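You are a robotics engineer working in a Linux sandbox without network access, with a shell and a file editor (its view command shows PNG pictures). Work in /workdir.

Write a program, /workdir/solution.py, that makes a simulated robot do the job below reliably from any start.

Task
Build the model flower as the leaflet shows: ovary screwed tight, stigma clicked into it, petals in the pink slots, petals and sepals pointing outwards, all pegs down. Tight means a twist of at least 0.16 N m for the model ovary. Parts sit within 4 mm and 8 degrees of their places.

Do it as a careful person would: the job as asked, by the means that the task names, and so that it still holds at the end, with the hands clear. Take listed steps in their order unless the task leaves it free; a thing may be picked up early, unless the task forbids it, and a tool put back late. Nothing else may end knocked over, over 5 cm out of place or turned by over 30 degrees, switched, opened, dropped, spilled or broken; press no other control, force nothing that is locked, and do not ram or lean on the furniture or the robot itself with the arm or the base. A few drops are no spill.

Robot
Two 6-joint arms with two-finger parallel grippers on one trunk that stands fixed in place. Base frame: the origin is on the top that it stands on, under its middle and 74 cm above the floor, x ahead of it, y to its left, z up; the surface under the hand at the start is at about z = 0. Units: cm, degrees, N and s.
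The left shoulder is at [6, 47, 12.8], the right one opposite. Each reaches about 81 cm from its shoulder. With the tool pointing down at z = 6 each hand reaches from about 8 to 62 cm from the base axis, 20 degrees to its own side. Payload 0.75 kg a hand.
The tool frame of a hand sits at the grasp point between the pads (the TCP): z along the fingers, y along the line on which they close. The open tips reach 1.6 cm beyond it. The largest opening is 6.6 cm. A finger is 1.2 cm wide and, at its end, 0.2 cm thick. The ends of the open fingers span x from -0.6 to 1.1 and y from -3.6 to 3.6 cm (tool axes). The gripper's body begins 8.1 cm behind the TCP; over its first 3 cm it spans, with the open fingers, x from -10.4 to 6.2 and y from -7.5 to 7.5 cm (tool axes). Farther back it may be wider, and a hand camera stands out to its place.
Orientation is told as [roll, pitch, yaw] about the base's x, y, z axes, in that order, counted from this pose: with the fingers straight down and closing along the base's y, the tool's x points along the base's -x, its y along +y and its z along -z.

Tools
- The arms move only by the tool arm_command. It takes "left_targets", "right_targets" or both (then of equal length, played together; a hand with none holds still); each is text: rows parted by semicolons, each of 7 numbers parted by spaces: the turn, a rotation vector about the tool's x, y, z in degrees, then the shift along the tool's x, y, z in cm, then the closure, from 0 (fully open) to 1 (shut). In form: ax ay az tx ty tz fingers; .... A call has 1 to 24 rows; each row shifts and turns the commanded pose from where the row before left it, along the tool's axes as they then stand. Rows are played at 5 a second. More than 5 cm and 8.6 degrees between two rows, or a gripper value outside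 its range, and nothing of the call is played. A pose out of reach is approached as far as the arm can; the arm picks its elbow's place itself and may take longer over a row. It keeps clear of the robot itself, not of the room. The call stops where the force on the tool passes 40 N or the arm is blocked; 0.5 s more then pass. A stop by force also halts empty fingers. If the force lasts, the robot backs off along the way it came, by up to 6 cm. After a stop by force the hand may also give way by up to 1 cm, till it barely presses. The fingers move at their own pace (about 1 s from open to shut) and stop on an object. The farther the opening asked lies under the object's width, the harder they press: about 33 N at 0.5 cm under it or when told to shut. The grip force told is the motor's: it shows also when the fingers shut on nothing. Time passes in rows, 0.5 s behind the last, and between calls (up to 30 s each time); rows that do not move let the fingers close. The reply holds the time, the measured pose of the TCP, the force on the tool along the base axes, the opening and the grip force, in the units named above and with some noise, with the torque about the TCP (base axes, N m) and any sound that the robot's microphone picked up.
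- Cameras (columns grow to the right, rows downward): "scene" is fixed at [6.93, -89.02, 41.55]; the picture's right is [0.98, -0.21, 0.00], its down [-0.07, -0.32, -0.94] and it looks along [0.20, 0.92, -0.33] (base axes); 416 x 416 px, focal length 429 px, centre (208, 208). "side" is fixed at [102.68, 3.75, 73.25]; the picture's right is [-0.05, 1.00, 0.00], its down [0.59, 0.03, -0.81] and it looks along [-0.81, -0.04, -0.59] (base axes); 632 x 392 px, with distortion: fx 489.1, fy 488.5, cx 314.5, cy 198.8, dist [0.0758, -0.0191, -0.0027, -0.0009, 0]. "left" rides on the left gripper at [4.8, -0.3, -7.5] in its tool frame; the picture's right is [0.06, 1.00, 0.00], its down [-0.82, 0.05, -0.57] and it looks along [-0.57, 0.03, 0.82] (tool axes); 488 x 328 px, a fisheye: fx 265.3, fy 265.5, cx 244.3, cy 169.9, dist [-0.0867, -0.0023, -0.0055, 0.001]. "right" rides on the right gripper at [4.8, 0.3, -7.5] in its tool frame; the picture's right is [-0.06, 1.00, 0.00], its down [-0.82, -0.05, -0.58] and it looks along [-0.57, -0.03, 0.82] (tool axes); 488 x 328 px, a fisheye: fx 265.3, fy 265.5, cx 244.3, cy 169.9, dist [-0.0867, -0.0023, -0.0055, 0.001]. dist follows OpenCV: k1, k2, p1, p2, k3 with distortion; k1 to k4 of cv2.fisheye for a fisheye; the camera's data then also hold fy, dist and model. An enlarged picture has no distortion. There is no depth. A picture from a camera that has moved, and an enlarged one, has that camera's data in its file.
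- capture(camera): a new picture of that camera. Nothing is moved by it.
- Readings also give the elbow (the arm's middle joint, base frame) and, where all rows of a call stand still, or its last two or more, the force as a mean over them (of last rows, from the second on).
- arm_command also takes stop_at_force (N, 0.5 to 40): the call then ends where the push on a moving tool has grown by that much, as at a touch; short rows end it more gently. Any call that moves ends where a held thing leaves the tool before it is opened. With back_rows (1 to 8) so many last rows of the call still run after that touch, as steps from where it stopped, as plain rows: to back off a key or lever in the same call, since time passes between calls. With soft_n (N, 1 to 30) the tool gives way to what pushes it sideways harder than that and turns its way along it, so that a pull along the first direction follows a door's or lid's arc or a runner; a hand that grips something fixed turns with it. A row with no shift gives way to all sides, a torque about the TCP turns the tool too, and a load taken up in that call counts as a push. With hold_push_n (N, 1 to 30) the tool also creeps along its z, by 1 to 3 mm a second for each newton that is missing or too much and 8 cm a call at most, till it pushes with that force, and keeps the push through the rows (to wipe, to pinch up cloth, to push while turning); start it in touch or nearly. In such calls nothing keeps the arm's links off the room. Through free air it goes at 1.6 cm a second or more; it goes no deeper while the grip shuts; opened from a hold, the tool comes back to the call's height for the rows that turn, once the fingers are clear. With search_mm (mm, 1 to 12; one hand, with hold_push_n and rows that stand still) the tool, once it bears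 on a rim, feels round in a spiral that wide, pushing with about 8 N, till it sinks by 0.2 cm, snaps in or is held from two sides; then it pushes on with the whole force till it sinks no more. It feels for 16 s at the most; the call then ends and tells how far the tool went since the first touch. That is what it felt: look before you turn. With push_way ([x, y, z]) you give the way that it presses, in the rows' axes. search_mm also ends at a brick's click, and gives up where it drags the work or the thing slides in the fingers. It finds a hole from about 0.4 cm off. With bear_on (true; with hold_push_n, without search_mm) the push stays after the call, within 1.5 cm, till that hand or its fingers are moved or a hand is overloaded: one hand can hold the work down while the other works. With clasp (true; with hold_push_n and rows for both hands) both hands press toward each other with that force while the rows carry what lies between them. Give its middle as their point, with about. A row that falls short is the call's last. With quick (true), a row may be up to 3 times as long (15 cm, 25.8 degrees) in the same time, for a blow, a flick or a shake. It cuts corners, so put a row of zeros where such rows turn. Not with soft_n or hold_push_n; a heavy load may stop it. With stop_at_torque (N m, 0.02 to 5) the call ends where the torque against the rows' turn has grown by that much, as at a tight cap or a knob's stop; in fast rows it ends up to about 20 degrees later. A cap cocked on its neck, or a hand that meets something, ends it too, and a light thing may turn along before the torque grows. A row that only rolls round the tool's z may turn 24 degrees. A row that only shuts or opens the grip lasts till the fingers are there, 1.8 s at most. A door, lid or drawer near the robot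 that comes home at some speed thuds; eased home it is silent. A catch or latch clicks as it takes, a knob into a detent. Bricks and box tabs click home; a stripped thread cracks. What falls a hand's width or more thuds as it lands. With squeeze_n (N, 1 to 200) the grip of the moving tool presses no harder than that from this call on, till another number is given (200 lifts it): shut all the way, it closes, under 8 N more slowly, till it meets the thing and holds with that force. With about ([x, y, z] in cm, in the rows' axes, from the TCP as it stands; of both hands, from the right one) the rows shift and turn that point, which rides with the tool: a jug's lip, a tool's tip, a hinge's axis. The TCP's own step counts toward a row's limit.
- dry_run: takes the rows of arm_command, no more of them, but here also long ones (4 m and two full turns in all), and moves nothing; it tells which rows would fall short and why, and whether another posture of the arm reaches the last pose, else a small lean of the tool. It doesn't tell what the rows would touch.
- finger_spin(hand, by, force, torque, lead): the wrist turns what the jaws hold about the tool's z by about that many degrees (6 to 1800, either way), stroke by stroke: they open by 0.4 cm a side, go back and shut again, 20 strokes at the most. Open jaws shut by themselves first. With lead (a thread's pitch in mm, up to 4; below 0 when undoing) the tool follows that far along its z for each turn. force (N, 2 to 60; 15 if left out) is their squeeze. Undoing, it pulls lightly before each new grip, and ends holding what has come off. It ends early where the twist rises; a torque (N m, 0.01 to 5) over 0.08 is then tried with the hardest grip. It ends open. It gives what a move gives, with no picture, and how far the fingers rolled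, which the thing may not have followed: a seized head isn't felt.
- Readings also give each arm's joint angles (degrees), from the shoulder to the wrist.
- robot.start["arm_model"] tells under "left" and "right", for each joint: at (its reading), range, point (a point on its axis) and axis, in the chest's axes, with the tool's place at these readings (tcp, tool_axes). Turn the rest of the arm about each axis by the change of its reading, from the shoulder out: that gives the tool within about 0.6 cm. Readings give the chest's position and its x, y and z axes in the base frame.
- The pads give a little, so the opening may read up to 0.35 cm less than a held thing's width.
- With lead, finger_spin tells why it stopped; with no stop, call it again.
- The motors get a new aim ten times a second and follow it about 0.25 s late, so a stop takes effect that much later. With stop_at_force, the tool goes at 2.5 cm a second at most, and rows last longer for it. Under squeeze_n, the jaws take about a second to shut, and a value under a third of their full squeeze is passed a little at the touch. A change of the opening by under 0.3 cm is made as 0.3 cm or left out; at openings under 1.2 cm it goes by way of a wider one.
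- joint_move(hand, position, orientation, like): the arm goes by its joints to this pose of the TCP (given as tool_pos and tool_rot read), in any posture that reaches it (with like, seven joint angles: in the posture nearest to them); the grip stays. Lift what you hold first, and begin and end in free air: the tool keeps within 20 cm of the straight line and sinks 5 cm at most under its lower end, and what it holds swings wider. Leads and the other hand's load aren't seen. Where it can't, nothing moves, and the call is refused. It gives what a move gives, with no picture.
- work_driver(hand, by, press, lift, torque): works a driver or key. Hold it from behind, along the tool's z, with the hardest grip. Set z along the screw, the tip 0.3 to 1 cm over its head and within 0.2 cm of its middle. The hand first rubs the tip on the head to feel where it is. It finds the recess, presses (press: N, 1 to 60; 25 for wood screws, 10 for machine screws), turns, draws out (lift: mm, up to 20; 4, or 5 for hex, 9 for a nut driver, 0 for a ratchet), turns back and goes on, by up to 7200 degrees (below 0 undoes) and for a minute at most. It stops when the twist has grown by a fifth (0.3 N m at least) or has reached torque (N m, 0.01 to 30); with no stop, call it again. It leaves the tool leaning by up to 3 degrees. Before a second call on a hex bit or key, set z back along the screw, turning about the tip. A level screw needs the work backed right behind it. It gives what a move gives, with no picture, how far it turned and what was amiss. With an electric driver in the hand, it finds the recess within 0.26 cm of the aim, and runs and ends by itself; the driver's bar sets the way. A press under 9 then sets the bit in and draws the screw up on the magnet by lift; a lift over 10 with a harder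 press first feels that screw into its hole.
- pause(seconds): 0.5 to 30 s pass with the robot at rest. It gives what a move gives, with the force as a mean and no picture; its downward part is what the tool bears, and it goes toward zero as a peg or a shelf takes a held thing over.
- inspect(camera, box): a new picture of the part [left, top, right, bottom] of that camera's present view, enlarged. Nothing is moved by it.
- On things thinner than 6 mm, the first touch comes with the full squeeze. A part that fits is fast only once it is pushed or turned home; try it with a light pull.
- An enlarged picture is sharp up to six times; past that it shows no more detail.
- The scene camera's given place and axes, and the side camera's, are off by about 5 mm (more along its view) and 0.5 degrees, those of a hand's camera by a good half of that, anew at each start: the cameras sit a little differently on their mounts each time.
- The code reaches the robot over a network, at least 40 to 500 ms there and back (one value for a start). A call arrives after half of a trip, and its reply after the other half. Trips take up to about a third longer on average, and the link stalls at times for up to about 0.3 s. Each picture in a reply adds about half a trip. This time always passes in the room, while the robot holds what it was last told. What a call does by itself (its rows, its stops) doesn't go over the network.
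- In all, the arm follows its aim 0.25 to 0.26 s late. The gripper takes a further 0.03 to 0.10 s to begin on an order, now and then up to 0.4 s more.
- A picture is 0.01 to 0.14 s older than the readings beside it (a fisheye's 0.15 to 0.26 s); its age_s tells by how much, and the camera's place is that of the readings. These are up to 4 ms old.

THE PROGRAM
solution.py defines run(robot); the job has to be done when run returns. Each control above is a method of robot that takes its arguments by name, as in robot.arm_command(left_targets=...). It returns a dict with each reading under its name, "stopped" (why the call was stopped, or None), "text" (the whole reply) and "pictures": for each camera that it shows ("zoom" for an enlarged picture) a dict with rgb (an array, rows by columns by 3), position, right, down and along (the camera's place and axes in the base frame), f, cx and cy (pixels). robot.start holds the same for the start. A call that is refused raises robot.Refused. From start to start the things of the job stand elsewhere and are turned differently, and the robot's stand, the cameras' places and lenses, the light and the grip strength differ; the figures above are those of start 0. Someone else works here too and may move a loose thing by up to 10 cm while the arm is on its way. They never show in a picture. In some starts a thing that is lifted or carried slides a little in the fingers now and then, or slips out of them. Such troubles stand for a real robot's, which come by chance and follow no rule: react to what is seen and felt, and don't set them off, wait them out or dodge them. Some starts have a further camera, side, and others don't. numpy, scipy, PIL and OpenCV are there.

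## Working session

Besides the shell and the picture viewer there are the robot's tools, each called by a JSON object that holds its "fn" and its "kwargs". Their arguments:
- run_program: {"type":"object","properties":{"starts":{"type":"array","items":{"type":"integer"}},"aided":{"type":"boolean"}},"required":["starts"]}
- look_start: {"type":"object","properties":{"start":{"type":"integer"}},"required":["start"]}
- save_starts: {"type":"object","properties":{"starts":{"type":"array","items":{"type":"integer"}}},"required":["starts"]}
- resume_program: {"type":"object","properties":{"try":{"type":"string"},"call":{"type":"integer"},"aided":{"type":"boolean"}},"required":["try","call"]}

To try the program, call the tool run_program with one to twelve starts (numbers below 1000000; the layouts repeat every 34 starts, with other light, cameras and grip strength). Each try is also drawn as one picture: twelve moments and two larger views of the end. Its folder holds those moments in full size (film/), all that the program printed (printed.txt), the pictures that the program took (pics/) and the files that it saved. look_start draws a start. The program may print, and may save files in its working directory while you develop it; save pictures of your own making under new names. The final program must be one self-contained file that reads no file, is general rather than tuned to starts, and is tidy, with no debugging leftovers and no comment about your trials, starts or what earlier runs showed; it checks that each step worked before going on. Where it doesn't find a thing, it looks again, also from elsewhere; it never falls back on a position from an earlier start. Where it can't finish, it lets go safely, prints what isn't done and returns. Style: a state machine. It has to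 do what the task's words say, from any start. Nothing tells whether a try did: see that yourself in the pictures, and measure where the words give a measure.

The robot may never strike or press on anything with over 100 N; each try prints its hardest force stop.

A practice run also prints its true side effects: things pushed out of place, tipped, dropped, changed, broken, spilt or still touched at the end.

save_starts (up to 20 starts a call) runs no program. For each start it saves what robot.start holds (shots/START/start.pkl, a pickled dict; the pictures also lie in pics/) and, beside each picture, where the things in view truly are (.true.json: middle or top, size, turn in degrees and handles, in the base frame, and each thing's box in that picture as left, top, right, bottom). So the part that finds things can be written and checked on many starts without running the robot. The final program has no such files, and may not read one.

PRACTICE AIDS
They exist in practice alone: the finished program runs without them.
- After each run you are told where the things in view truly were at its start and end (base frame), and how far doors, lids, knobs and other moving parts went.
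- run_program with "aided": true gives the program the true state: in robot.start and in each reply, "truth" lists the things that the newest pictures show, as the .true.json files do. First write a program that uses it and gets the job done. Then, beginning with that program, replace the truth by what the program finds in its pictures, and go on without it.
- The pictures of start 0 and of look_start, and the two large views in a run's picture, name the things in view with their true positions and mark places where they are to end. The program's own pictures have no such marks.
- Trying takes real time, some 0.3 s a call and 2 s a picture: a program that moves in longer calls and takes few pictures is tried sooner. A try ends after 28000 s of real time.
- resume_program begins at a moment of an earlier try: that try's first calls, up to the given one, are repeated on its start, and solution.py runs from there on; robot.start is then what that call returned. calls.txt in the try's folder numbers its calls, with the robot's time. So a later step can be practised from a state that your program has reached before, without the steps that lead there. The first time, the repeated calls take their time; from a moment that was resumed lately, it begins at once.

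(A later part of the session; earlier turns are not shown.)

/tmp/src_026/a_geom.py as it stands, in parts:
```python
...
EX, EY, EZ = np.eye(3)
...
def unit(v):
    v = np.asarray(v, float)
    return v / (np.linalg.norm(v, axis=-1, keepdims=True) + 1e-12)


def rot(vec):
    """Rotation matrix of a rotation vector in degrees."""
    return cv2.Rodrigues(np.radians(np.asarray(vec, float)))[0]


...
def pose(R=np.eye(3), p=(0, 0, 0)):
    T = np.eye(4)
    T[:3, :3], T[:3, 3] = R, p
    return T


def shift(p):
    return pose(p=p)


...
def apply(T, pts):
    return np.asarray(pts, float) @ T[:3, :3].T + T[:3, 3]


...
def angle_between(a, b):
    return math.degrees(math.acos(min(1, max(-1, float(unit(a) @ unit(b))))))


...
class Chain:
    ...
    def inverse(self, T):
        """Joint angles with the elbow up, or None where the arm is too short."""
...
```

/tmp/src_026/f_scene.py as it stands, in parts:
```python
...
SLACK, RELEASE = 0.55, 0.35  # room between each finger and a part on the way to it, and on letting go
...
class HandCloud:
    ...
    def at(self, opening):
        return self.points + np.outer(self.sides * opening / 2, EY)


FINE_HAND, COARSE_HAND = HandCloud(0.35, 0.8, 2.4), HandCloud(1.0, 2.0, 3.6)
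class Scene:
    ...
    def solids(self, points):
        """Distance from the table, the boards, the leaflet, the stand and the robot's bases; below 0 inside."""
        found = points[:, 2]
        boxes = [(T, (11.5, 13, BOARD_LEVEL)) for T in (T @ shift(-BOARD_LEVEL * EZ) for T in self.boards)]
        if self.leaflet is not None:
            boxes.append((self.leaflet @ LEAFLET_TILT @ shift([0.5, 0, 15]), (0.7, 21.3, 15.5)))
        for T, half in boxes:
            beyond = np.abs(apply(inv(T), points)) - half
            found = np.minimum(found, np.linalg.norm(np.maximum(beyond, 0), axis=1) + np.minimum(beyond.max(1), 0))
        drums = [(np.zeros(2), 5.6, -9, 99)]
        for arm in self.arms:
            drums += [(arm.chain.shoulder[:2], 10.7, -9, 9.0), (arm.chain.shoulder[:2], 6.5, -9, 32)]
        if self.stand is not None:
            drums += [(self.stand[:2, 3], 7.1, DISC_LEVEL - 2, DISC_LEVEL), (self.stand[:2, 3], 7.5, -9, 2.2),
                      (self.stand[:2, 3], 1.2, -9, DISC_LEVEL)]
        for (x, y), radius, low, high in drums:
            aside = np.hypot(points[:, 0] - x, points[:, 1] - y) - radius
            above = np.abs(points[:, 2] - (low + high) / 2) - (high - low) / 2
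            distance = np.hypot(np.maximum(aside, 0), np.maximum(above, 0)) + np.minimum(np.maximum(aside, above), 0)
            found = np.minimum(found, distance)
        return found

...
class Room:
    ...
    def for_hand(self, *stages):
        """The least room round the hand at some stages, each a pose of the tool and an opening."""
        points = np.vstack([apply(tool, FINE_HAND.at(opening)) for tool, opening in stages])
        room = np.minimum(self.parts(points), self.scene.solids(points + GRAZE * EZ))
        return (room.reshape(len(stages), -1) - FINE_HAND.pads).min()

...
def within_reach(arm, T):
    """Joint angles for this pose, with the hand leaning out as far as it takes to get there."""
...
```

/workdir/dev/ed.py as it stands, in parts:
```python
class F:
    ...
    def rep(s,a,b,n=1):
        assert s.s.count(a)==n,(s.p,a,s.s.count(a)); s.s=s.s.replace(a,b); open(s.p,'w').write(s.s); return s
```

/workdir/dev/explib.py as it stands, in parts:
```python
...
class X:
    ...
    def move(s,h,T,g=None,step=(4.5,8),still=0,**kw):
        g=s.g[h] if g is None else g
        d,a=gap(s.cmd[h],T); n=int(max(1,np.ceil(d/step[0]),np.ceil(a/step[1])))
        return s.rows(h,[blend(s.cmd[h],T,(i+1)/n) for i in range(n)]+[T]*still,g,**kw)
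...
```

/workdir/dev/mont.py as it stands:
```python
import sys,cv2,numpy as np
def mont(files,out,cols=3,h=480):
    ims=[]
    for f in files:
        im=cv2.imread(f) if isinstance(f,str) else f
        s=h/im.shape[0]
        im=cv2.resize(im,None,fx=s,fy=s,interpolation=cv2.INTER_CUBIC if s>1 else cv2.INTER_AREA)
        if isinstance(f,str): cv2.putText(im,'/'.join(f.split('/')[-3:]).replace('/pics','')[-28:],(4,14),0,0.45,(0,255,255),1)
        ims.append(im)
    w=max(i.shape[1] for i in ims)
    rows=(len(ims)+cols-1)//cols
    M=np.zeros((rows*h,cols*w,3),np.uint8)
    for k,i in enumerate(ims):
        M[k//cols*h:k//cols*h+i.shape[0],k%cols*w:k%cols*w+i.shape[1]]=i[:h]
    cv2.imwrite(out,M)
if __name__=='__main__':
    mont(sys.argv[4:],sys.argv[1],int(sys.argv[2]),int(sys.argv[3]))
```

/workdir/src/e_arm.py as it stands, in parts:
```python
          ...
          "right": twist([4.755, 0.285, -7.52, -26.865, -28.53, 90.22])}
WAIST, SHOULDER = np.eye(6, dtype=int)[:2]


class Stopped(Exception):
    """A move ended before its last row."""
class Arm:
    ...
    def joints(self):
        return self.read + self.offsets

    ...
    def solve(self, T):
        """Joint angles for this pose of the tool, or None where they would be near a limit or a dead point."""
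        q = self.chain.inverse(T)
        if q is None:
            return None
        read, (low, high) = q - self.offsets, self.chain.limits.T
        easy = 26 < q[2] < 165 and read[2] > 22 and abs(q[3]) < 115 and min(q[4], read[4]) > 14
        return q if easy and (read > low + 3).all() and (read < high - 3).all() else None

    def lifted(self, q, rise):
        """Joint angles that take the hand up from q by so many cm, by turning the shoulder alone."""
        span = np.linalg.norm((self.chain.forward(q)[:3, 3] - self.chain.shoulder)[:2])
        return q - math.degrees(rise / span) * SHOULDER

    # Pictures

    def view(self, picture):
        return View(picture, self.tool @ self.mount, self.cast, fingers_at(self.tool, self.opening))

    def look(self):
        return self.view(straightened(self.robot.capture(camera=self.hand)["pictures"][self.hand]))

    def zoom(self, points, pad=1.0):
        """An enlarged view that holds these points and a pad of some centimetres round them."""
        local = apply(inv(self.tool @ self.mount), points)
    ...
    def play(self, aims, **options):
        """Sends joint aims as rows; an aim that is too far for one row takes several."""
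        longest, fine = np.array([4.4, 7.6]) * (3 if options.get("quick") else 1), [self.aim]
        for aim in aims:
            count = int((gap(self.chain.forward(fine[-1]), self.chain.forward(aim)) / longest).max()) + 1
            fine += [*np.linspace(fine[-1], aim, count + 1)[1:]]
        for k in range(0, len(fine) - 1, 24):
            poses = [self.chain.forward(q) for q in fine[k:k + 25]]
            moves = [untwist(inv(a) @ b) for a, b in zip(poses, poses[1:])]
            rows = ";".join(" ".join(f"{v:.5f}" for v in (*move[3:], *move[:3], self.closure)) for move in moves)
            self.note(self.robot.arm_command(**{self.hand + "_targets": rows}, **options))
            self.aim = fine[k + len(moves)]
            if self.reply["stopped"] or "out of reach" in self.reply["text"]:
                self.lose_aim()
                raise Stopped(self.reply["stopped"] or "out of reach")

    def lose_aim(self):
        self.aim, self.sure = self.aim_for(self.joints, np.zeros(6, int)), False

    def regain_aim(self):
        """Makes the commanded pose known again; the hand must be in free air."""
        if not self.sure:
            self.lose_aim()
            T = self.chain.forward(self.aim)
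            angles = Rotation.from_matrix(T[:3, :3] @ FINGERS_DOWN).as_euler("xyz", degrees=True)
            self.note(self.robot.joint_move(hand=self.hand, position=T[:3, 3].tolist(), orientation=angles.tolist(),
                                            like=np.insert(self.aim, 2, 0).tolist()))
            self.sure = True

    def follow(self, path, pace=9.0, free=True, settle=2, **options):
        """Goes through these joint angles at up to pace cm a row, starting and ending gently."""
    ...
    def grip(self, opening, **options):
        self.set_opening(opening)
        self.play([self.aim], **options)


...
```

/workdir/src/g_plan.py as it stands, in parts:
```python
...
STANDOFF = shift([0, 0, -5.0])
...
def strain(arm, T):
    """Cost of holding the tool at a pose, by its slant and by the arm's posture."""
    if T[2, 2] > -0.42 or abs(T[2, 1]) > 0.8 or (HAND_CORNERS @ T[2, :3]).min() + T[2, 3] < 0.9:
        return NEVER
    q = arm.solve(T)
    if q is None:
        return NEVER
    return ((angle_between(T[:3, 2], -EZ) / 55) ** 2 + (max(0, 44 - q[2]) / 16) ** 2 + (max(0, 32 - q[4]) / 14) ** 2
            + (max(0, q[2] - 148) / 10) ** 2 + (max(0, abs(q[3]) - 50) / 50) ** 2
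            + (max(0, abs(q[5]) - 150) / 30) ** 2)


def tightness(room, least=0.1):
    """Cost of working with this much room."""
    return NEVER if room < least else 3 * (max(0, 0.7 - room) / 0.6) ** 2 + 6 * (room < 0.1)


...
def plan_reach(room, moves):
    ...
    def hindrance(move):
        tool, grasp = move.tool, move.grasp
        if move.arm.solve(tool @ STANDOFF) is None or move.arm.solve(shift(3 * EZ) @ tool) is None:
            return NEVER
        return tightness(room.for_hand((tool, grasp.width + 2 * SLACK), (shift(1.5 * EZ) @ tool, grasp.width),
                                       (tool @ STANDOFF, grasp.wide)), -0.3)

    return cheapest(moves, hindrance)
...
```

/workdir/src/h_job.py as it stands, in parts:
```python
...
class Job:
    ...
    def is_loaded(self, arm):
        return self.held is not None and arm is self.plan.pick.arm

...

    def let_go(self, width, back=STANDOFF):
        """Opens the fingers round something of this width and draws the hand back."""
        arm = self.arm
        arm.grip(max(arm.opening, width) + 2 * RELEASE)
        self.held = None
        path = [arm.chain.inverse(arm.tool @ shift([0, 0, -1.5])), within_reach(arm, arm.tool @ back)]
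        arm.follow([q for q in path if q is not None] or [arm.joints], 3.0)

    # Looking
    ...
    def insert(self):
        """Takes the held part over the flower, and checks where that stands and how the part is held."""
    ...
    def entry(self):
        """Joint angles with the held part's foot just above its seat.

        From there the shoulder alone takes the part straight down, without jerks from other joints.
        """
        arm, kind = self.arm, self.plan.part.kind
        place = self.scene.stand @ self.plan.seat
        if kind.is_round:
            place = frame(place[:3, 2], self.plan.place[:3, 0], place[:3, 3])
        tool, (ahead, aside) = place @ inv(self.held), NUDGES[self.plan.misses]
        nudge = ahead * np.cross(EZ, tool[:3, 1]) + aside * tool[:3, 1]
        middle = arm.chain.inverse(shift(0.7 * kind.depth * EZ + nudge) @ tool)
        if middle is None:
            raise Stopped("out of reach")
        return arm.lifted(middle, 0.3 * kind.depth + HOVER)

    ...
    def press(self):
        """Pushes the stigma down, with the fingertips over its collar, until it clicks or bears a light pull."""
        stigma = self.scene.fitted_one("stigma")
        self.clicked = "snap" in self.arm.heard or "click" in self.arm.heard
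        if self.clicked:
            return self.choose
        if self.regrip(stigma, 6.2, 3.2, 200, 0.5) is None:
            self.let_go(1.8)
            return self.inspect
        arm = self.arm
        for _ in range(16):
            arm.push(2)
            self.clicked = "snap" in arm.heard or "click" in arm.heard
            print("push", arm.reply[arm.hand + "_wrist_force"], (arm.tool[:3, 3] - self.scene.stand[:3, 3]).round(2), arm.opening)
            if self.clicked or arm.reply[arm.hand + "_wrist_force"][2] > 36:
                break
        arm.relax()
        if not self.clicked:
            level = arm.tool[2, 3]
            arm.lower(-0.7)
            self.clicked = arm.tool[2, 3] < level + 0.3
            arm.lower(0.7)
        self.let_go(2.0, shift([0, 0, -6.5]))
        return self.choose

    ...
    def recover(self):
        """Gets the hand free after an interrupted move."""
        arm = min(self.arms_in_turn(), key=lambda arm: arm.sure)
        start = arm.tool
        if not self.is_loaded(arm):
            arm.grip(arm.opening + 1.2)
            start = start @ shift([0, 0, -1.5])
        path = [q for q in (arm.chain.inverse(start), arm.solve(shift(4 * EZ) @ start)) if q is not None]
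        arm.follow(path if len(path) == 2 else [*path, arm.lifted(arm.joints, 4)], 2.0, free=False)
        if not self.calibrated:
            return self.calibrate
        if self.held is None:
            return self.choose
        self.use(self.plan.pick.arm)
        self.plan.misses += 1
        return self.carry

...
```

```bash
cd /workdir; cat src/b_shapes.py; cat dev/hook.py; cat dev/off.py; cat dev/odd.sh dev/rg.sh dev/lg.sh
```

```text
# ---------------------------------------------------------------- shapes

class Shape:
    """Triangle mesh made of lofts; a loft is a stack of rings with one tint."""

    def __init__(self, lofts):
        self.lofts = [(np.asarray(rings, float), tint) for rings, tint in lofts]
        vertices, faces, self.tints, owner = [], [], [], []
        for index, (rings, tint) in enumerate(self.lofts):
            count, n = rings.shape[:2]
            base, new = len(vertices), []
            for i, j in itertools.product(range(count - 1), range(n)):
                a, b = base + i * n + j, base + i * n + (j + 1) % n
                new += [(a, b, b + n), (a, b + n, a + n)]
            last = base + (count - 1) * n
            for j in range(n):
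                new += [(base + count * n, base + (j + 1) % n, base + j),
                        (base + count * n + 1, last + j, last + (j + 1) % n)]
            vertices += [*rings.reshape(-1, 3), rings[0].mean(0), rings[-1].mean(0)]
            if np.linalg.det(np.array(vertices)[new]).sum() < 0:
                new = [face[::-1] for face in new]
            faces += new
            owner += [index] * len(new)
            self.tints.append(tint)
        self.vertices, self.faces = np.array(vertices), np.array(faces)
        sides = {}
        for index, face in enumerate(faces):
            for k in range(3):
                sides.setdefault(tuple(sorted((face[k], face[k - 1]))), []).append((index, face[k - 2]))
        self.edges = np.array(list(sides))
        self.edge_faces, self.edge_apex = np.array(list(sides.values())).transpose(2, 0, 1)
        self.face_loft = np.array(owner)
        self.edge_loft = self.face_loft[self.edge_faces[:, 0]]
        a, b, c = self.vertices[self.faces].transpose(1, 0, 2)
        self.normals = unit(np.cross(b - a, c - a))
        self.offsets = (self.normals * a).sum(1)
        self.crease = (self.normals[self.edge_faces[:, 0]] * self.normals[self.edge_faces[:, 1]]).sum(1) < 0.5
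        self.areas = np.linalg.norm(np.cross(b - a, c - a), axis=1) / 2
        self.centre = (self.vertices.min(0) + self.vertices.max(0)) / 2
        self.radius = np.linalg.norm(self.vertices - self.centre, axis=1).max()

    def squashed(self, axis, share):
        """This shape with only a share of its thickness along an axis."""
        return Shape([(rings - (1 - share) * rings @ np.outer(axis, axis), tint) for rings, tint in self.lofts])

    def facing(self, eye):
        return self.normals @ eye > self.offsets

    def surface(self, count, tint=None):
        """Points spread over the surface, or over its part of one tint, and the face of each."""
        steps = np.arange(count) + 0.5
        ends = np.cumsum(self.areas * (tint is None or np.array(self.tints)[self.face_loft] == tint))
        face = np.searchsorted(ends, steps * ends[-1] / count)
        s, t = np.sqrt(steps * 0.7548777 % 1)[:, None], (steps * 0.5698403 % 1)[:, None]
        a, b, c = self.vertices[self.faces[face]].transpose(1, 0, 2)
        return (1 - s) * a + s * (1 - t) * b + s * t * c, face

    def cloud(self, spacing):
        """Points on the surface and along the sharp edges, about this far apart."""
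        pts = [self.surface(int(3 * self.areas.sum() / spacing ** 2))[0]]
        for a, b in self.vertices[self.edges[self.crease]]:
            pts.insert(0, np.linspace(a, b, int(2 * np.linalg.norm(b - a) / spacing) + 2))
        pts = np.vstack(pts)
        return pts[np.unique(np.round(pts / spacing), axis=0, return_index=True)[1]]


def square_rings(levels):
    """Rings of (z, half length, half width)."""
    return [[(x, y, z), (-x, y, z), (-x, -y, z), (x, -y, z)] for z, x, y in levels]


def box_rings(x0, x1, y0, y1, z0, z1):
    return [[(x1, y1, z), (x0, y1, z), (x0, y0, z), (x1, y0, z)] for z in (z0, z1)]


def round_rings(levels, sides=20):
    """Rings of (z, radius)."""
    return [[r * heading(360 * k / sides) + z * EZ for k in range(sides)] for z, r in levels]


def blade_rings(stations, thickness):
    """Cross sections of a cupped blade from stations of (x, z, half width, rise of the rim)."""
    stations = np.asarray(stations, float)
    along = unit(np.gradient(stations[:, :2], axis=0))
    across = np.array([-1, -0.55, 0, 0.55, 1])
    rings = []
    for (x, z, width, rise), (dx, dz) in zip(stations, along):
        normal = np.array([-dz, 0, dx])
        middle = np.array([x, 0, z]) + np.outer(across * width, EY) + np.outer(rise * across ** 2, normal)
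        rings.append([*(middle + normal * thickness / 2), *(middle - normal * thickness / 2)[::-1]])
    return rings


# ---- development hook (not part of the final program)
import glob, pickle as _pickle, time as _time, base64 as _b64, traceback as _tb
np.set_printoptions(precision=2, suppress=True, linewidth=170)
_log = open('log.txt', 'w')
def L(*a):
    print(f"[{_R.n} {_R.t:.0f}]", *[round(float(x), 2) if isinstance(x, (float, np.floating)) else x for x in a], file=_log, flush=True)
class Rec:
    def __init__(s, robot):
        global _R; _R = s
        s._r = robot; s.start = robot.start; s.Refused = robot.Refused; s.truth = robot.start.get('truth')
        s._f = open('calls.pkl', 'wb'); _pickle.dump(robot.start, s._f); s.t = 0; s.n = 0; s.npic = 0
    def __getattr__(s, name):
        def call(**kw):
            s.n += 1
            try: o = getattr(s._r, name)(**kw)
            except s.Refused as e:
                _pickle.dump((name, kw, str(e)), s._f); s._f.flush(); raise
            _pickle.dump((name, kw, o), s._f); s._f.flush(); s.t = o.get('t', s.t); s.truth = o.get('truth', s.truth)
            s.npic += name in ('capture', 'inspect')
            txt = o.get('text', '')
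            for line in txt.splitlines():
                if 'sound' in line.lower() or 'heard' in line.lower(): L('SOUND', line)
            if o.get('stopped'): L('STOPPED', o['stopped'])
            return o
        return call
def _overlay(v, things, others=(), text=''):
    im = np.clip(v.image, 0, 255).astype(np.uint8)[..., ::-1].copy(); hid = v.triangles([*others, *v.blockers])
    for S, T in things:
        o = Outline(v, S, T, hid, 240, True)
        if len(o.spots) < 3: continue
        d, c = find_edges(v, o.spots, o.normals, o.tints, 2, o.outer)
        for s, cc, ou in zip(o.spots, c, o.outer):
            cv2.circle(im, tuple(np.round(s * 4).astype(int).tolist()), 3, ((255, 255, 255) if cc > .08 else (0, 0, 255)) if ou else (255, 200, 0), -1, cv2.LINE_AA, 2)
    cv2.putText(im, text, (4, 16), 0, .5, (0, 255, 255)); return im
_last = {}
_Fit_init = Fit.__init__
def _fit_init(s, shapes, guess, views, reach, doubt=(1, 1, 1, 20, 20, 20), others=(), riders=(), *a, **k):
    _Fit_init(s, shapes, guess, views, reach, doubt, others, riders, *a, **k); _last['fits'] = _last.get('fits', [])[-40:] + [(s, guess, others, list(views[0].blockers) if views else [])]
Fit.__init__ = _fit_init
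def _sight(name):
    f = getattr(Job, name)
    def g(s, *a, **k):
        _last['fits'] = []; o = f(s, *a, **k)
        if _last['fits']:
            fit, guess, others, blockers = max(_last['fits'], key=lambda x: x[0].trust(*(MARKS.tints if name == 'sight_stand' else x[0].shapes[0].tints[:1]))); v = fit.views[0]
            L('   ', name, *([a[0].kind.name, o] if name == 'sight_fitted' else [] if name == 'sight_part' else [o]), 'pic', _R.npic, f'q {fit.quality:.2f} t {fit.trust(*(MARKS.tints if name == "sight_stand" else fit.shapes[0].tints[:1])):.2f} seen {fit.seen:.2f} n{len(_last["fits"])}', untwist(inv(_last['fits'][0][1] @ fit.pivot) @ fit.pose @ fit.pivot))
            keep = v.blockers; v.blockers = blockers
            cv2.imwrite(f'o{_R.npic:03d}_{name[6:]}{len(glob.glob("o%03d_%s*" % (_R.npic, name[6:]))) or ""}.jpg', _overlay(v, [(S, fit.pose) for S in fit.shapes], [*others, *((S, fit.pose @ T) for S, T in fit.riders)], f'{_R.npic} {name} {fit.quality:.2f}')); v.blockers = keep
        return o
    setattr(Job, name, g)
for _n in dir(Job):
    if _n.startswith('sight_'): _sight(_n)
_trim = Arm.trim
def _trim2(s, T, point, bounds, *a, **k):
    n = _R.n; e = s.miss(s.joints, T, point); o = _trim(s, T, point, bounds, *a, **k)
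    L('    trim', _R.n - n, o, e, '->', s.miss(s.joints, T, point)); return o
Arm.trim = _trim2
def _gname(g): return f"{azimuth(g.tool[:3,1])-90:.0f}/{angle_between(g.tool[:3,2],-EZ):.0f}"
def _dump(job):
    K = lambda p: (p.kind.name, p.pose, [(f.arm.hand, p.kind.grasps.index(f.grasp)) for f in p.failures], p.moves)
    d = dict(arms={a.hand: {k: v for k, v in a.__dict__.items() if k not in ('robot', 'reply', 'lens')} for a in job.arms}, lens={a.hand: {k: (v if k != 'rgb' else v.shape) for k, v in a.lens.items()} for a in job.arms},
             scene=(job.scene.stand, job.scene.leaflet, job.scene.boards, [K(p) for p in job.scene.loose], [K(p) for p in job.scene.fitted]),
             job={k: v for k, v in job.__dict__.items() if k not in ('robot', 'arms', 'scene', 'arm', 'parked', 'plan', 'visits', 'abandoned')}, arm=job.arm.hand, parked=[a.hand for a in job.parked], n=_R.n)
    for a in d['arms'].values(): a['chain'] = dict(a['chain'].__dict__)
    p = job.plan
    d['plan'] = p and (K(p.part), p.pick.arm.hand, p.part.kind.grasps.index(p.pick.grasp), p.pick.tool, None if p.seat is None else [s is p.seat for s in p.part.kind.seats].index(True), p.spot, p.place)
    return d
def _load(robot, d):
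    job = Job.__new__(Job); job.robot = robot; job.arms = []; job.__dict__.update(tight=True, clicked=False, inspected=False, drags=[.09])
    for h in HANDS:
        a = Arm.__new__(Arm); a.heard = ''; a.reply = robot.start; a.__dict__.update(d['arms'][h]); c = Chain.__new__(Chain); c.__dict__.update(a.chain); a.chain = c
        a.robot = robot; a.lens = dict(d['lens'][h]); a.lens['rgb'] = np.zeros(a.lens['rgb'], np.uint8); job.arms.append(a)
    def P(t): p = Part(KINDS[t[0]], t[1]); p.moves = t[3]; p.failures = [Move(0, A[h], p.kind.grasps[g]) for h, g in (t[2] or [])] if not isinstance(t[2], int) else []; return p
    A = {a.hand: a for a in job.arms}; sc = job.scene = Scene(job.arms); sc.stand, sc.leaflet, sc.boards = d['scene'][:3]; sc.loose = [P(t) for t in d['scene'][3]]; sc.fitted = [P(t) for t in d['scene'][4]]
    job.__dict__.update(d['job']); job.arm = A[d['arm']]; job.parked = {A[h] for h in d['parked']}; job.visits = collections.Counter(); job.abandoned = set(); job.plan = None
    if d['plan']:
        t, h, g, tool, seat, spot = d['plan'][:6]; part = next((p for p in sc.loose + sc.fitted if p.kind.name == t[0] and np.allclose(p.pose, t[1])), None) or P(t)
        job.plan = Plan(0, part, Move(0, A[h], part.kind.grasps[g], tool), None if seat is None else part.kind.seats[seat], spot); job.plan.place = d['plan'][6] if len(d['plan']) > 6 else tool @ (np.eye(4) if job.held is None else job.held)
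    return job
def STOP(job, state): return False
def drive(job, state):
    sf = open('states.pkl', 'wb')
    while state is not None and not STOP(job, state):
        name = state.__name__; _pickle.dump((name, _dump(job)), sf); sf.flush(); t0 = _time.process_time()
        L(name.upper(), *([job.plan.part.kind.name, job.plan.part.centre.round(1), job.plan.part.pose[2, :3].round(1), job.plan.pick.arm.hand, _gname(job.plan.pick.grasp), job.plan.cost, 'RELAY' if job.plan.seat is None else ''] if name == 'fetch' else []))
        state = job.step(state)
        if name in ('inspect', 'finish'): L('  fitted', collections.Counter(p.kind.name for p in job.scene.fitted), 'loose', [(p.kind.name, p.centre.round(1)) for p in job.scene.loose])
        if _time.process_time() - t0 > 4: L('  cpu', _time.process_time() - t0)
        if name == 'calibrate': L('  cal', job.scene.stand is not None and untwist(job.scene.stand), *[a.offsets for a in job.arms])
        if name == 'survey': L('  missing', {k.name: job.scene.missing(k) for k in KINDS.values() if job.scene.missing(k)}, 'boards', len(job.scene.boards), 'leaflet', job.scene.leaflet is not None)
        if name == 'fetch': L('    opening', job.arm.opening)
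    _pickle.dump((state and state.__name__, _dump(job)), sf); sf.flush(); L('END')
    return state
_print = print
def print(*a, **k):
    if 'file' not in k:
        _print(f"[{_R.n} {_R.t:.0f}]", *a, file=_log, flush=True)
        if str(a[0]).startswith(('not done', 'the flower')): _print(*a)
    else: _print(*a, **k)
RESUME = None
def run(robot):
    robot = Rec(robot)
    try:
        if RESUME is None: job = Job(robot); state = job.calibrate
        else:
            name, d = _pickle.loads(_b64.b64decode(RESUME)); job = _load(robot, d); state = getattr(job, name)
        AFTER(job, drive(job, state))
    except Exception:
        L(_tb.format_exc()); raise
    finally: _print('t', _R.t, 'calls', _R.n, 'pics', _R.npic)
def AFTER(job, state): pass
"""offline job: off.job(run, state-call) and views of given pictures with the arm at that reading"""
import sys; sys.path.insert(0,'/workdir/dev')
from st import *
import st as _st
_src=open('/workdir/dev/hook.py').read(); exec(_src[_src.index('def _dump'):_src.index('def STOP')])
_cache={}
def load(run):
    if run not in _cache: _cache[run]=(states(run),*calls(run))
    return _cache[run]
def job_at(run,n,name=None):
    S,st,L=load(run); name,d=[s for s in S if s[1]['n']<=n and (name is None or s[0]==name)][-1]
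    return _load(Still(st),d)
def view_at(job,run,pic):
    S,st,L=load(run); k=0; last=None
    for i,(n,kw,o) in enumerate(L):
        if n in('capture','inspect'):
            k+=1
            if k==pic:
                for a in job.arms: a.note(last)
                a=job.arms[HANDS.index(kw['camera'])]; job.arm=a; p=list(o['pictures'].values())[0]
                return a.view(p if n=='inspect' else straightened(p))
        elif isinstance(o,dict) and 'left_tool_pos' in o: last=o
def call_of(run,pic):
    S,st,L=load(run); return [i+1 for i,c in enumerate(L) if c[0] in('capture','inspect')][pic-1]
load_job=_load
class Tape:
    class Refused(Exception): pass
    def __init__(s,st,L,n): s.start=st; s.L=L; s.n=n; s.pic=sum(c[0] in('capture','inspect') for c in L[:n])
    def __getattr__(s,name):
        def call(**kw):
            c=s.L[s.n]
            if c[0]!=name: raise EOFError
            s.n+=1; s.pic+=name in('capture','inspect'); return c[2]
        return call
def taped(run,n,name=None):
    S,st,L=load(run); name,d=[s for s in S if s[1]['n']<=n and (name is None or s[0]==name)][-1]
    j=_load(Tape(st,L,d['n']),d)
    for a in j.arms: a.reply=next(c[2] for c in L[:d['n']][::-1] if isinstance(c[2],dict) and 'left_tool_pos' in c[2] and c[0] not in('capture','inspect'))
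    return j
def gname(g): return f"{azimuth(g.tool[:3,1])-90:.0f}/{-math.degrees(math.atan2(np.cross(g.tool[:3,1],EZ)@g.tool[:3,2],-g.tool[2,2])):.0f}"
#!/bin/bash
# only the unusual lines of the compact log
for r in "$@"; do echo "== $r"; /workdir/dev/lg.sh $r 400 | sed 's/  */ /g' | grep -v "^$" | grep -vE "CA IN AL SE \{ [a-z]+ seated -?0\.[0-3][0-9]?\} VE CH $|CALIB|torque grew|END|SOUND heard: snap|\] PRESS $|TIGHTEN CH" | sed 's/Counter//; s/array//g' | cut -c1-230; done
#!/bin/bash
# rg.sh RUN a b [width]: log lines of calls a..b
awk -v a=$2 -v b=$3 '{n=substr($1,2)+0; if(n>=a&&n<=b) print}' /workdir/runs/$1/log.txt | sed 's/  */ /g; s/sight_//' | cut -c1-${4:-130}
#!/bin/bash
# compact log: one line per part
grep -v "trim\|sight_\|opening\|twist\|push \[" /workdir/runs/$1/log.txt | awk '{ if ($3 ~ /^(CHOOSE|CARRY|INSERT|ALIGN|SEAT|VERIFY|SCREW|LAY_DOWN|WITHDRAW)$/) printf "%s ", substr($3,1,2); else if ($3=="FETCH"||$3 ~ /^[A-Z_]+$/) printf "\n%s ", $0; else { $1="";$2=""; printf "{%s} ", $0 } } END {print ""}' | cut -c1-${2:-330}
```

```bash
cd /workdir; cat > /tmp/e1.py <<'EOF'
import sys; sys.path.insert(0,'/workdir/dev')
from ed import F
a=F('src/e_arm.py')
a.rep('''    # Pictures

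    def view(''','''    def bend(self, q):
        """The elbow's angle at these joint angles: the true one or the one that is read, whichever is less."""
        return 0 if q is None else q[2] - max(0, self.offsets[2])

    def backed(self, distance):
        """Joint angles that draw the hand back along its fingers; near full stretch the shoulder lifts it instead."""
        q = self.chain.inverse(self.tool @ shift(-distance * EZ))
        return q if self.bend(q) > 24 else self.lifted(self.joints, distance)

    # Pictures

    def view(''')
a.rep('''        easy = 26 < q[2] < 165 and read[2] > 22 and abs(q[3])''','''        easy = self.bend(q) > 26 and q[2] < 165 and abs(q[3])''')
a.rep('''            if self.reply["stopped"] or "out of reach" in self.reply["text"]:
                self.lose_aim()
''','''            if self.reply["stopped"] or "out of reach" in self.reply["text"] or self.read[2] < STRAIGHT:
                self.lose_aim()
''')
a.rep('''        """Makes the commanded pose known again; the hand must be in free air."""
        if not self.sure:
            self.lose_aim()
''','''        """Makes the commanded pose known again, and bends a stretched elbow; the hand must be in free air."""
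        if not self.sure:
            self.lose_aim()
            if self.aim[2] < 22:
                self.aim = self.lifted(self.aim + (34 - self.aim[2]) * np.array([0, -0.5, 1, 0, -0.5, 0]), 4)
''')
a.rep('''WAIST, SHOULDER = np.eye(6, dtype=int)[:2]
''','''WAIST, SHOULDER = np.eye(6, dtype=int)[:2]
STRAIGHT = 14  # the elbow's reading below which rows can't be relied on to bend it again
''')
g=F('src/g_plan.py')
g.rep('''    return ((angle_between(T[:3, 2], -EZ) / 55) ** 2 + (max(0, 44 - q[2]) / 16) ** 2 + (max(0, 32 - q[4]) / 14) ** 2
            + (max(0, q[2] - 148) / 10) ** 2 + (max(0, abs(q[3]) - 50) / 50) ** 2
            + (max(0, abs(q[5]) - 150) / 30) ** 2)
''','''    excess = np.array([angle_between(T[:3, 2], -EZ), 46 - arm.bend(q), q[2] - 148, abs(q[3]) - 50, 32 - q[4],
                       abs(q[5]) - 150])
    return ((np.maximum(excess, 0) / (55, 11, 10, 50, 14, 30)) ** 2).sum()
''')
g.rep('''        return tightness(room.for_hand((tool, grasp.width + 2 * SLACK), (shift(1.5 * EZ) @ tool, grasp.width),
                                       (tool @ STANDOFF, grasp.wide)), -0.3)
''','''        stages = (tool, grasp.width + 2 * SLACK), (shift(1.5 * EZ) @ tool, grasp.width), (tool @ STANDOFF, grasp.wide)
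        hand = apply(tool, FINE_HAND.at(grasp.width + 2 * SLACK))
        near_base = (np.linalg.norm((hand - move.arm.chain.shoulder)[hand[:, 2] < 10.5, :2], axis=1) < 12.4).any()
        return tightness(room.for_hand(*stages), -0.3) + 6 * near_base
''')
f=F('src/f_scene.py')
f.rep("drums = [(np.zeros(2), 5.6, -9, 99)]","drums = [(np.zeros(2), 5.6, -9, 9.0), (np.zeros(2), 2.6, -9, 99)]")
h=F('src/h_job.py')
h.rep('''        path = [arm.chain.inverse(arm.tool @ shift([0, 0, -1.5])), within_reach(arm, arm.tool @ back)]
        arm.follow([q for q in path if q is not None] or [arm.joints], 3.0)
''','''        away = within_reach(arm, arm.tool @ shift(-back * EZ))
        arm.follow([arm.backed(1.5), arm.backed(back) if away is None else away], 3.0)
''')
h.rep("def let_go(self, width, back=STANDOFF):","def let_go(self, width, back=5.0):")
h.rep("self.let_go(2.0, shift([0, 0, -6.5]))","self.let_go(2.0, 6.5)")
h.rep('''        From there the shoulder alone takes the part straight down, without jerks from other joints.
''','''        From there the shoulder alone takes the part straight down, without jerks from other joints.
        Near full stretch the part leans a little within the play of its seat, so that the elbow stays bent.
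''')
h.rep('''        middle = arm.chain.inverse(shift(0.7 * kind.depth * EZ + nudge) @ tool)
        if middle is None:
            raise Stopped("out of reach")
''','''        foot = apply(place, kind.foot)
        axis = np.cross(unit((foot - arm.chain.shoulder) * [1, 1, 0]), EZ)
        for lean in np.arange(0, 3.1, 0.25):
            middle = arm.chain.inverse(pose(rot(lean * axis), foot + nudge + 0.7 * kind.depth * EZ) @ shift(-foot) @ tool)
            if arm.bend(middle) > 35:
                break
        if arm.bend(middle) < 22:
            raise Stopped("out of reach")
''')
h.rep('''        start = arm.tool
        if not self.is_loaded(arm):
            arm.grip(arm.opening + 1.2)
            start = start @ shift([0, 0, -1.5])
        path = [q for q in (arm.chain.inverse(start), arm.solve(shift(4 * EZ) @ start)) if q is not None]
        arm.follow(path if len(path) == 2 else [*path, arm.lifted(arm.joints, 4)], 2.0, free=False)
''','''        if not self.is_loaded(arm):
            arm.grip(arm.opening + 1.2)
        if arm.read[2] > 20:
            start = arm.joints if self.is_loaded(arm) else arm.backed(1.5)
            arm.follow([start, arm.lifted(start, 4)], 2.0, free=False)
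        arm.regain_aim()
''')
EOF
python3 /tmp/e1.py; cat dev/ed.py; dev/odd.sh 027_start81 | tail -22 | cut -c1-200; cat dev/resume.py
```

```text
class F:
    def __init__(s,p): s.p='/workdir/'+p; s.s=open(s.p).read()
    def rep(s,a,b,n=1):
        assert s.s.count(a)==n,(s.p,a,s.s.count(a)); s.s=s.s.replace(a,b); open(s.p,'w').write(s.s); return s
[455 783] RECOVER { interrupted: out of reach} 
[457 785] RECOVER { interrupted: out of reach} 
[459 787] RECOVER { interrupted: out of reach} 
[461 789] RECOVER { interrupted: out of reach} 
[463 792] RECOVER { interrupted: out of reach} 
[465 794] RECOVER { interrupted: out of reach} 
[467 796] RECOVER { interrupted: out of reach} 
[469 798] RECOVER { interrupted: out of reach} 
[471 800] RECOVER { interrupted: out of reach} 
[473 802] RECOVER { interrupted: out of reach} 
[475 804] RECOVER { interrupted: out of reach} 
[477 806] RECOVER { interrupted: out of reach} 
[479 808] RECOVER { interrupted: out of reach} 
[481 811] RECOVER { interrupted: out of reach} 
[483 813] RECOVER { interrupted: out of reach} 
[485 815] RECOVER { interrupted: out of reach} 
[487 817] RECOVER { interrupted: out of reach} 
[489 819] RECOVER { interrupted: out of reach} 
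[491 821] RECOVER { interrupted: out of reach} 
[493 823] RECOVER { interrupted: out of reach} 
[495 826] RECOVER { interrupted: out of reach} 
[497 828] FINISH { not done: 3 stamen not fitted} { fitted ({'sepal': 5, 'petal': 5, 'stamen': 2, 'ovary': 1, 'stigma': 1}) loose [('stamen', ([ 36.4, -26.5, 4.8])), ('stamen', ([ 36.5, -36.6, 4.8])),
"""resume.py RUN [index|name:k] -> writes dev/_resume.py and prints the call to resume from"""
import sys,pickle,base64
f=open(f'/workdir/runs/{sys.argv[1]}/states.pkl','rb'); S=[]
while True:
    try: S.append(pickle.load(f))
    except EOFError: break
if len(sys.argv)<3: print([(n,d['n']) for n,d in S]); sys.exit()
n,d=[s for s in S if s[0]==sys.argv[2] and (len(sys.argv)<4 or s[1]['n']==int(sys.argv[3]))][-1]
open('/workdir/dev/_resume.py','w').write('RESUME=%r\n'%base64.b64encode(pickle.dumps((sys.argv[4] if len(sys.argv)>4 else n,d))).decode()); print(n,'call',d['n'])
```

```bash
cd /workdir; dev/odd.sh 027_start81 | head -32 | cut -c1-220; python3 dev/resume.py 027_start81 | tr -d "'" | grep -o "(insert, 4[0-9]*).*" | cut -c1-300; cat dev/build.sh dev/e7.py
```

```text
== 027_start81
[30 51] SURVEY { cpu 21.23} { missing {} boards 2 leaflet True} CH 
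[51 92] FETCH ovary [35.7 11.1 2. ] [ 0.9 -0. -0.4] left 0/105 7.14 RELAY CA LA CH 
[64 131] FETCH ovary [11.6 19.8 1.8] [ 1. 0. -0.] left 0/50 1.87 CA IN AL SE { ovary seated 0.35} VE CH SC SC SC SC 
[119 249] FETCH sepal [ 20.9 -16.5 1.9] [-0.1 -0. 1. ] right 0/10 0.18 CA IN AL SE { sepal seated 0.4} VE CH 
[250 453] FETCH petal [22.3 45.9 1.5] [-0.3 -0. 1. ] left -180/20 1.24 { interrupted: out of reach} 
[253 460] RECOVER CH 
[315 561] FETCH petal [22.2 46.1 1.4] [-0.3 0. 1. ] left 0/10 1.75 { interrupted: out of reach} 
[318 568] RECOVER CH 
[320 571] FETCH petal [22.1 46.1 1.4] [-0.3 0. 1. ] left 0/10 4.8 { interrupted: out of reach} 
[324 576] RECOVER CH 
[326 580] FETCH petal [22.1 46. 1.4] [-0.3 0. 1. ] left -180/20 5.54 { interrupted: out of reach} 
[330 587] RECOVER CH 
[357 631] FETCH stigma [ 29.8 -26.4 3.7] [-0. -0. 1.] right 0/10 0.08 CA IN AL SE { stigma seated 0.68} VE CH 
[442 760] FETCH stamen [ 36.5 -31.6 4.8] [ 0. -0. 1.] right 0/10 0.46 
[443 765] STOPPED stopped in row 9 (right hand): the arm was blocked; the commanded pose is now the measured one { interrupted: stopped in row 9 (right hand): the arm was blocked; the commanded pose is now the measured o
[443 765] RECOVER { interrupted: out of reach} 
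[445 767] RECOVER { interrupted: out of reach} 
[447 770] RECOVER CH 
[449 773] FETCH stamen [ 36.5 -31.6 4.8] [ 0. -0. 1.] right 0/10 0.46 
[451 778] STOPPED stopped in row 9 (right hand): the arm was blocked; the commanded pose is now the measured one { interrupted: stopped in row 9 (right hand): the arm was blocked; the commanded pose is now the measured o
[451 778] RECOVER { interrupted: out of reach} 
[453 780] RECOVER { interrupted: out of reach} 
[455 783] RECOVER { interrupted: out of reach} 
[457 785] RECOVER { interrupted: out of reach} 
[459 787] RECOVER { interrupted: out of reach} 
[461 789] RECOVER { interrupted: out of reach} 
[463 792] RECOVER { interrupted: out of reach} 
[465 794] RECOVER { interrupted: out of reach} 
[467 796] RECOVER { interrupted: out of reach} 
[469 798] RECOVER { interrupted: out of reach} 
[471 800] RECOVER { interrupted: out of reach} 
(insert, 403), (align, 405), (seat, 409), (verify, 414), (choose, 415), (fetch, 415), (carry, 421), (insert, 422), (align, 424), (seat, 436), (verify, 441), (choose, 442), (fetch, 442), (recover, 443), (recover, 445), (recover, 447), (choose, 449), (fetch, 449), (recover, 451), (recover, 453), (reco
#!/bin/bash
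# build.sh            -> final program;  build.sh dev/x.py -> with hook and snippet
cd /workdir
if [ -n "$1" ]; then cat src/*.py dev/hook.py "$@" > solution.py; else cat src/*.py > solution.py; fi
python3 -c "import ast;ast.parse(open('solution.py').read())" && wc -l solution.py
def STOP(job,state): return _R.t>1500
```

```bash
cd /workdir/runs; ls 027_start72/o029* 027_start79/o0{24,30,36,42}* 027_start91/o03{2,3}* 027_start92/o02{6,7,8}* 027_start101/o0{28,30}*; python3 ../dev/mont.py /tmp/m.jpg 4 330 027_start72/o029* 027_start79/o0{24,30,36,42}_part* 027_start91/o03{2,3}* 027_start92/o02{6,7,8}* 027_start101/o0{28,30}*; for r in 72 79 91 92 101; do ../dev/odd.sh 027_start$r | grep -B0 -A0 "ovary\|==" | cut -c1-200; done
```

```text
027_start101/o028_held.jpg
027_start101/o030_part.jpg
027_start72/o029_part.jpg
027_start79/o024_part.jpg
027_start79/o030_part.jpg
027_start79/o036_part.jpg
027_start79/o042_part.jpg
027_start91/o032_held.jpg
027_start91/o032_stand.jpg
027_start91/o033_part.jpg
027_start92/o026_held.jpg
027_start92/o026_stand.jpg
027_start92/o027_held.jpg
027_start92/o027_stand.jpg
027_start92/o028_held.jpg
027_start92/o028_stand.jpg
== 027_start72
--
[51 76] FETCH ovary [40.4 14.3 3.8] [ 1. 0. -0.] left 0/90 6.92 RELAY CA LA CH 
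[65 113] FETCH ovary [16.2 -7.3 1.8] [ 1. -0. -0.] right 0/50 1.98 CH 
[68 119] FETCH ovary [16.8 -7.3 1.9] [ 1. 0. -0.] right 0/105 7.05 RELAY CA LA CH 
[81 137] FETCH ovary [16.1 -7.6 1.8] [ 1. 0. -0.] right 0/50 2.2 CH 
[83 140] FETCH ovary [17.8 -8.1 3.1] [ 0.3 -0.1 1. ] right 0/10 0.11 CH 
[85 144] FETCH ovary [17.9 -7.5 1.8] [ 1. 0. -0.] right 0/105 7.28 RELAY CA LA CH 
[99 168] FETCH ovary [ 10.2 -11.5 1.9] [ 1. 0. -0.] left 0/50 2.63 CH 
[102 175] FETCH ovary [ 10.3 -11.3 1.8] [ 1. 0. -0.] left 0/50 2.72 CA IN AL SE { ovary seated 0.35} VE CH SC SC SC SC 
--
[502 732] INSPECT { fitted ({'sepal': 5, 'petal': 5, 'stamen': 5, 'ovary': 1, 'stigma': 1}) loose []} CH 
[513 748] FINISH { the flower is built} { fitted ({'sepal': 5, 'petal': 5, 'stamen': 5, 'ovary': 1, 'stigma': 1}) loose []} 
== 027_start79
--
[51 77] FETCH ovary [31.9 17.5 3.1] [0. 0. 1.] left 0/0 0.0 
--
[64 109] FETCH ovary [32.1 17.5 2.7] [-0. 0. 1.] left 0/0 0.0 
--
[76 128] FETCH ovary [31.7 17.6 3.1] [ 0.2 -0.1 1. ] left 0/10 0.22 
--
[88 149] FETCH ovary [32.1 17.6 1.9] [ 0.1 -0. -1. ] left 0/135 8.16 RELAY CH 
[90 158] FETCH ovary [32.1 18.4 2.3] [1. 0. 0.3] left 0/50 1.51 CA IN AL SE { ovary seated 0.42} VE CH SC SC SC SC 
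--
[572 778] INSPECT { fitted ({'sepal': 5, 'petal': 5, 'stamen': 5, 'ovary': 1, 'stigma': 1}) loose []} CH 
[584 797] FINISH { the flower is built} { fitted ({'sepal': 5, 'petal': 5, 'stamen': 5, 'ovary': 1, 'stigma': 1}) loose []} 
== 027_start91
--
[51 86] FETCH ovary [40.5 15.9 3.9] [ 1. 0. -0.] left 0/90 7.03 RELAY 
--
[64 120] FETCH ovary [35.1 21.6 3.7] [ 1. 0. -0.] left 0/60 2.48 CA IN IN 
--
[80 150] FETCH ovary [10.4 11.8 1.8] [1. 0. 0.] left 0/50 2.15 CH 
[82 155] FETCH ovary [11.7 11.7 2. ] [-0. -0.1 -1. ] left 0/120 8.98 RELAY CH 
[84 162] FETCH ovary [12.3 11.8 1.8] [ 1. 0. -0.2] left 0/50 2.67 CA IN AL SE { ovary seated 0.39} VE CH SC SC SC SC 
--
[538 851] INSPECT { fitted ({'sepal': 5, 'petal': 5, 'stamen': 5, 'ovary': 1, 'stigma': 1}) loose []} CH 
[549 869] FINISH { the flower is built} { fitted ({'sepal': 5, 'petal': 5, 'stamen': 5, 'ovary': 1, 'stigma': 1}) loose []} 
== 027_start92
--
[51 82] FETCH ovary [39.7 18.8 3.7] [ 1. 0. -0.] left 0/60 3.68 CA IN 
--
[73 132] FETCH ovary [44. 0.8 1.9] [1. 0. 0.] left 0/50 2.09 CA IN AL SE { ovary seated 0.34} VE CH SC SC SC SC 
--
[588 855] INSPECT { fitted ({'sepal': 5, 'petal': 5, 'stamen': 5, 'ovary': 1, 'stigma': 1}) loose []} CH 
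[600 875] FINISH { the flower is built} { fitted ({'sepal': 5, 'petal': 5, 'stamen': 5, 'ovary': 1, 'stigma': 1}) loose []} 
== 027_start101
--
[51 78] FETCH ovary [44.5 21.6 3.9] [ 1. -0. -0.] left 0/90 6.92 RELAY CA LA CH 
[64 114] FETCH ovary [21.8 -3.5 1.8] [ 1. 0. -0.] right 0/50 1.95 CH 
[67 120] FETCH ovary [21.4 -3.6 1.9] [ 1. 0. -0.1] right 0/50 2.02 CA IN IN 
--
[83 149] FETCH ovary [16. 0.1 2.8] [0. 0. 1.] left 0/0 0.3 
--
[96 167] FETCH ovary [17.1 2.6 2.3] [ 0. -0. 1.] left 0/0 0.0 CA IN AL SE { ovary seated 0.45} VE CH SC SC SC SC 
--
[611 925] INSPECT { fitted ({'petal': 5, 'stamen': 5, 'sepal': 4, 'ovary': 1, 'stigma': 1}) loose [('sepal', ([10.8, 10. , 1.5]))]} CH 
[622 942] FINISH { not done: 1 sepal not fitted} { fitted ({'petal': 5, 'stamen': 5, 'sepal': 4, 'ovary': 1, 'stigma': 1}) loose [('sepal', ([10.8, 10. , 1.5]))]} 
```

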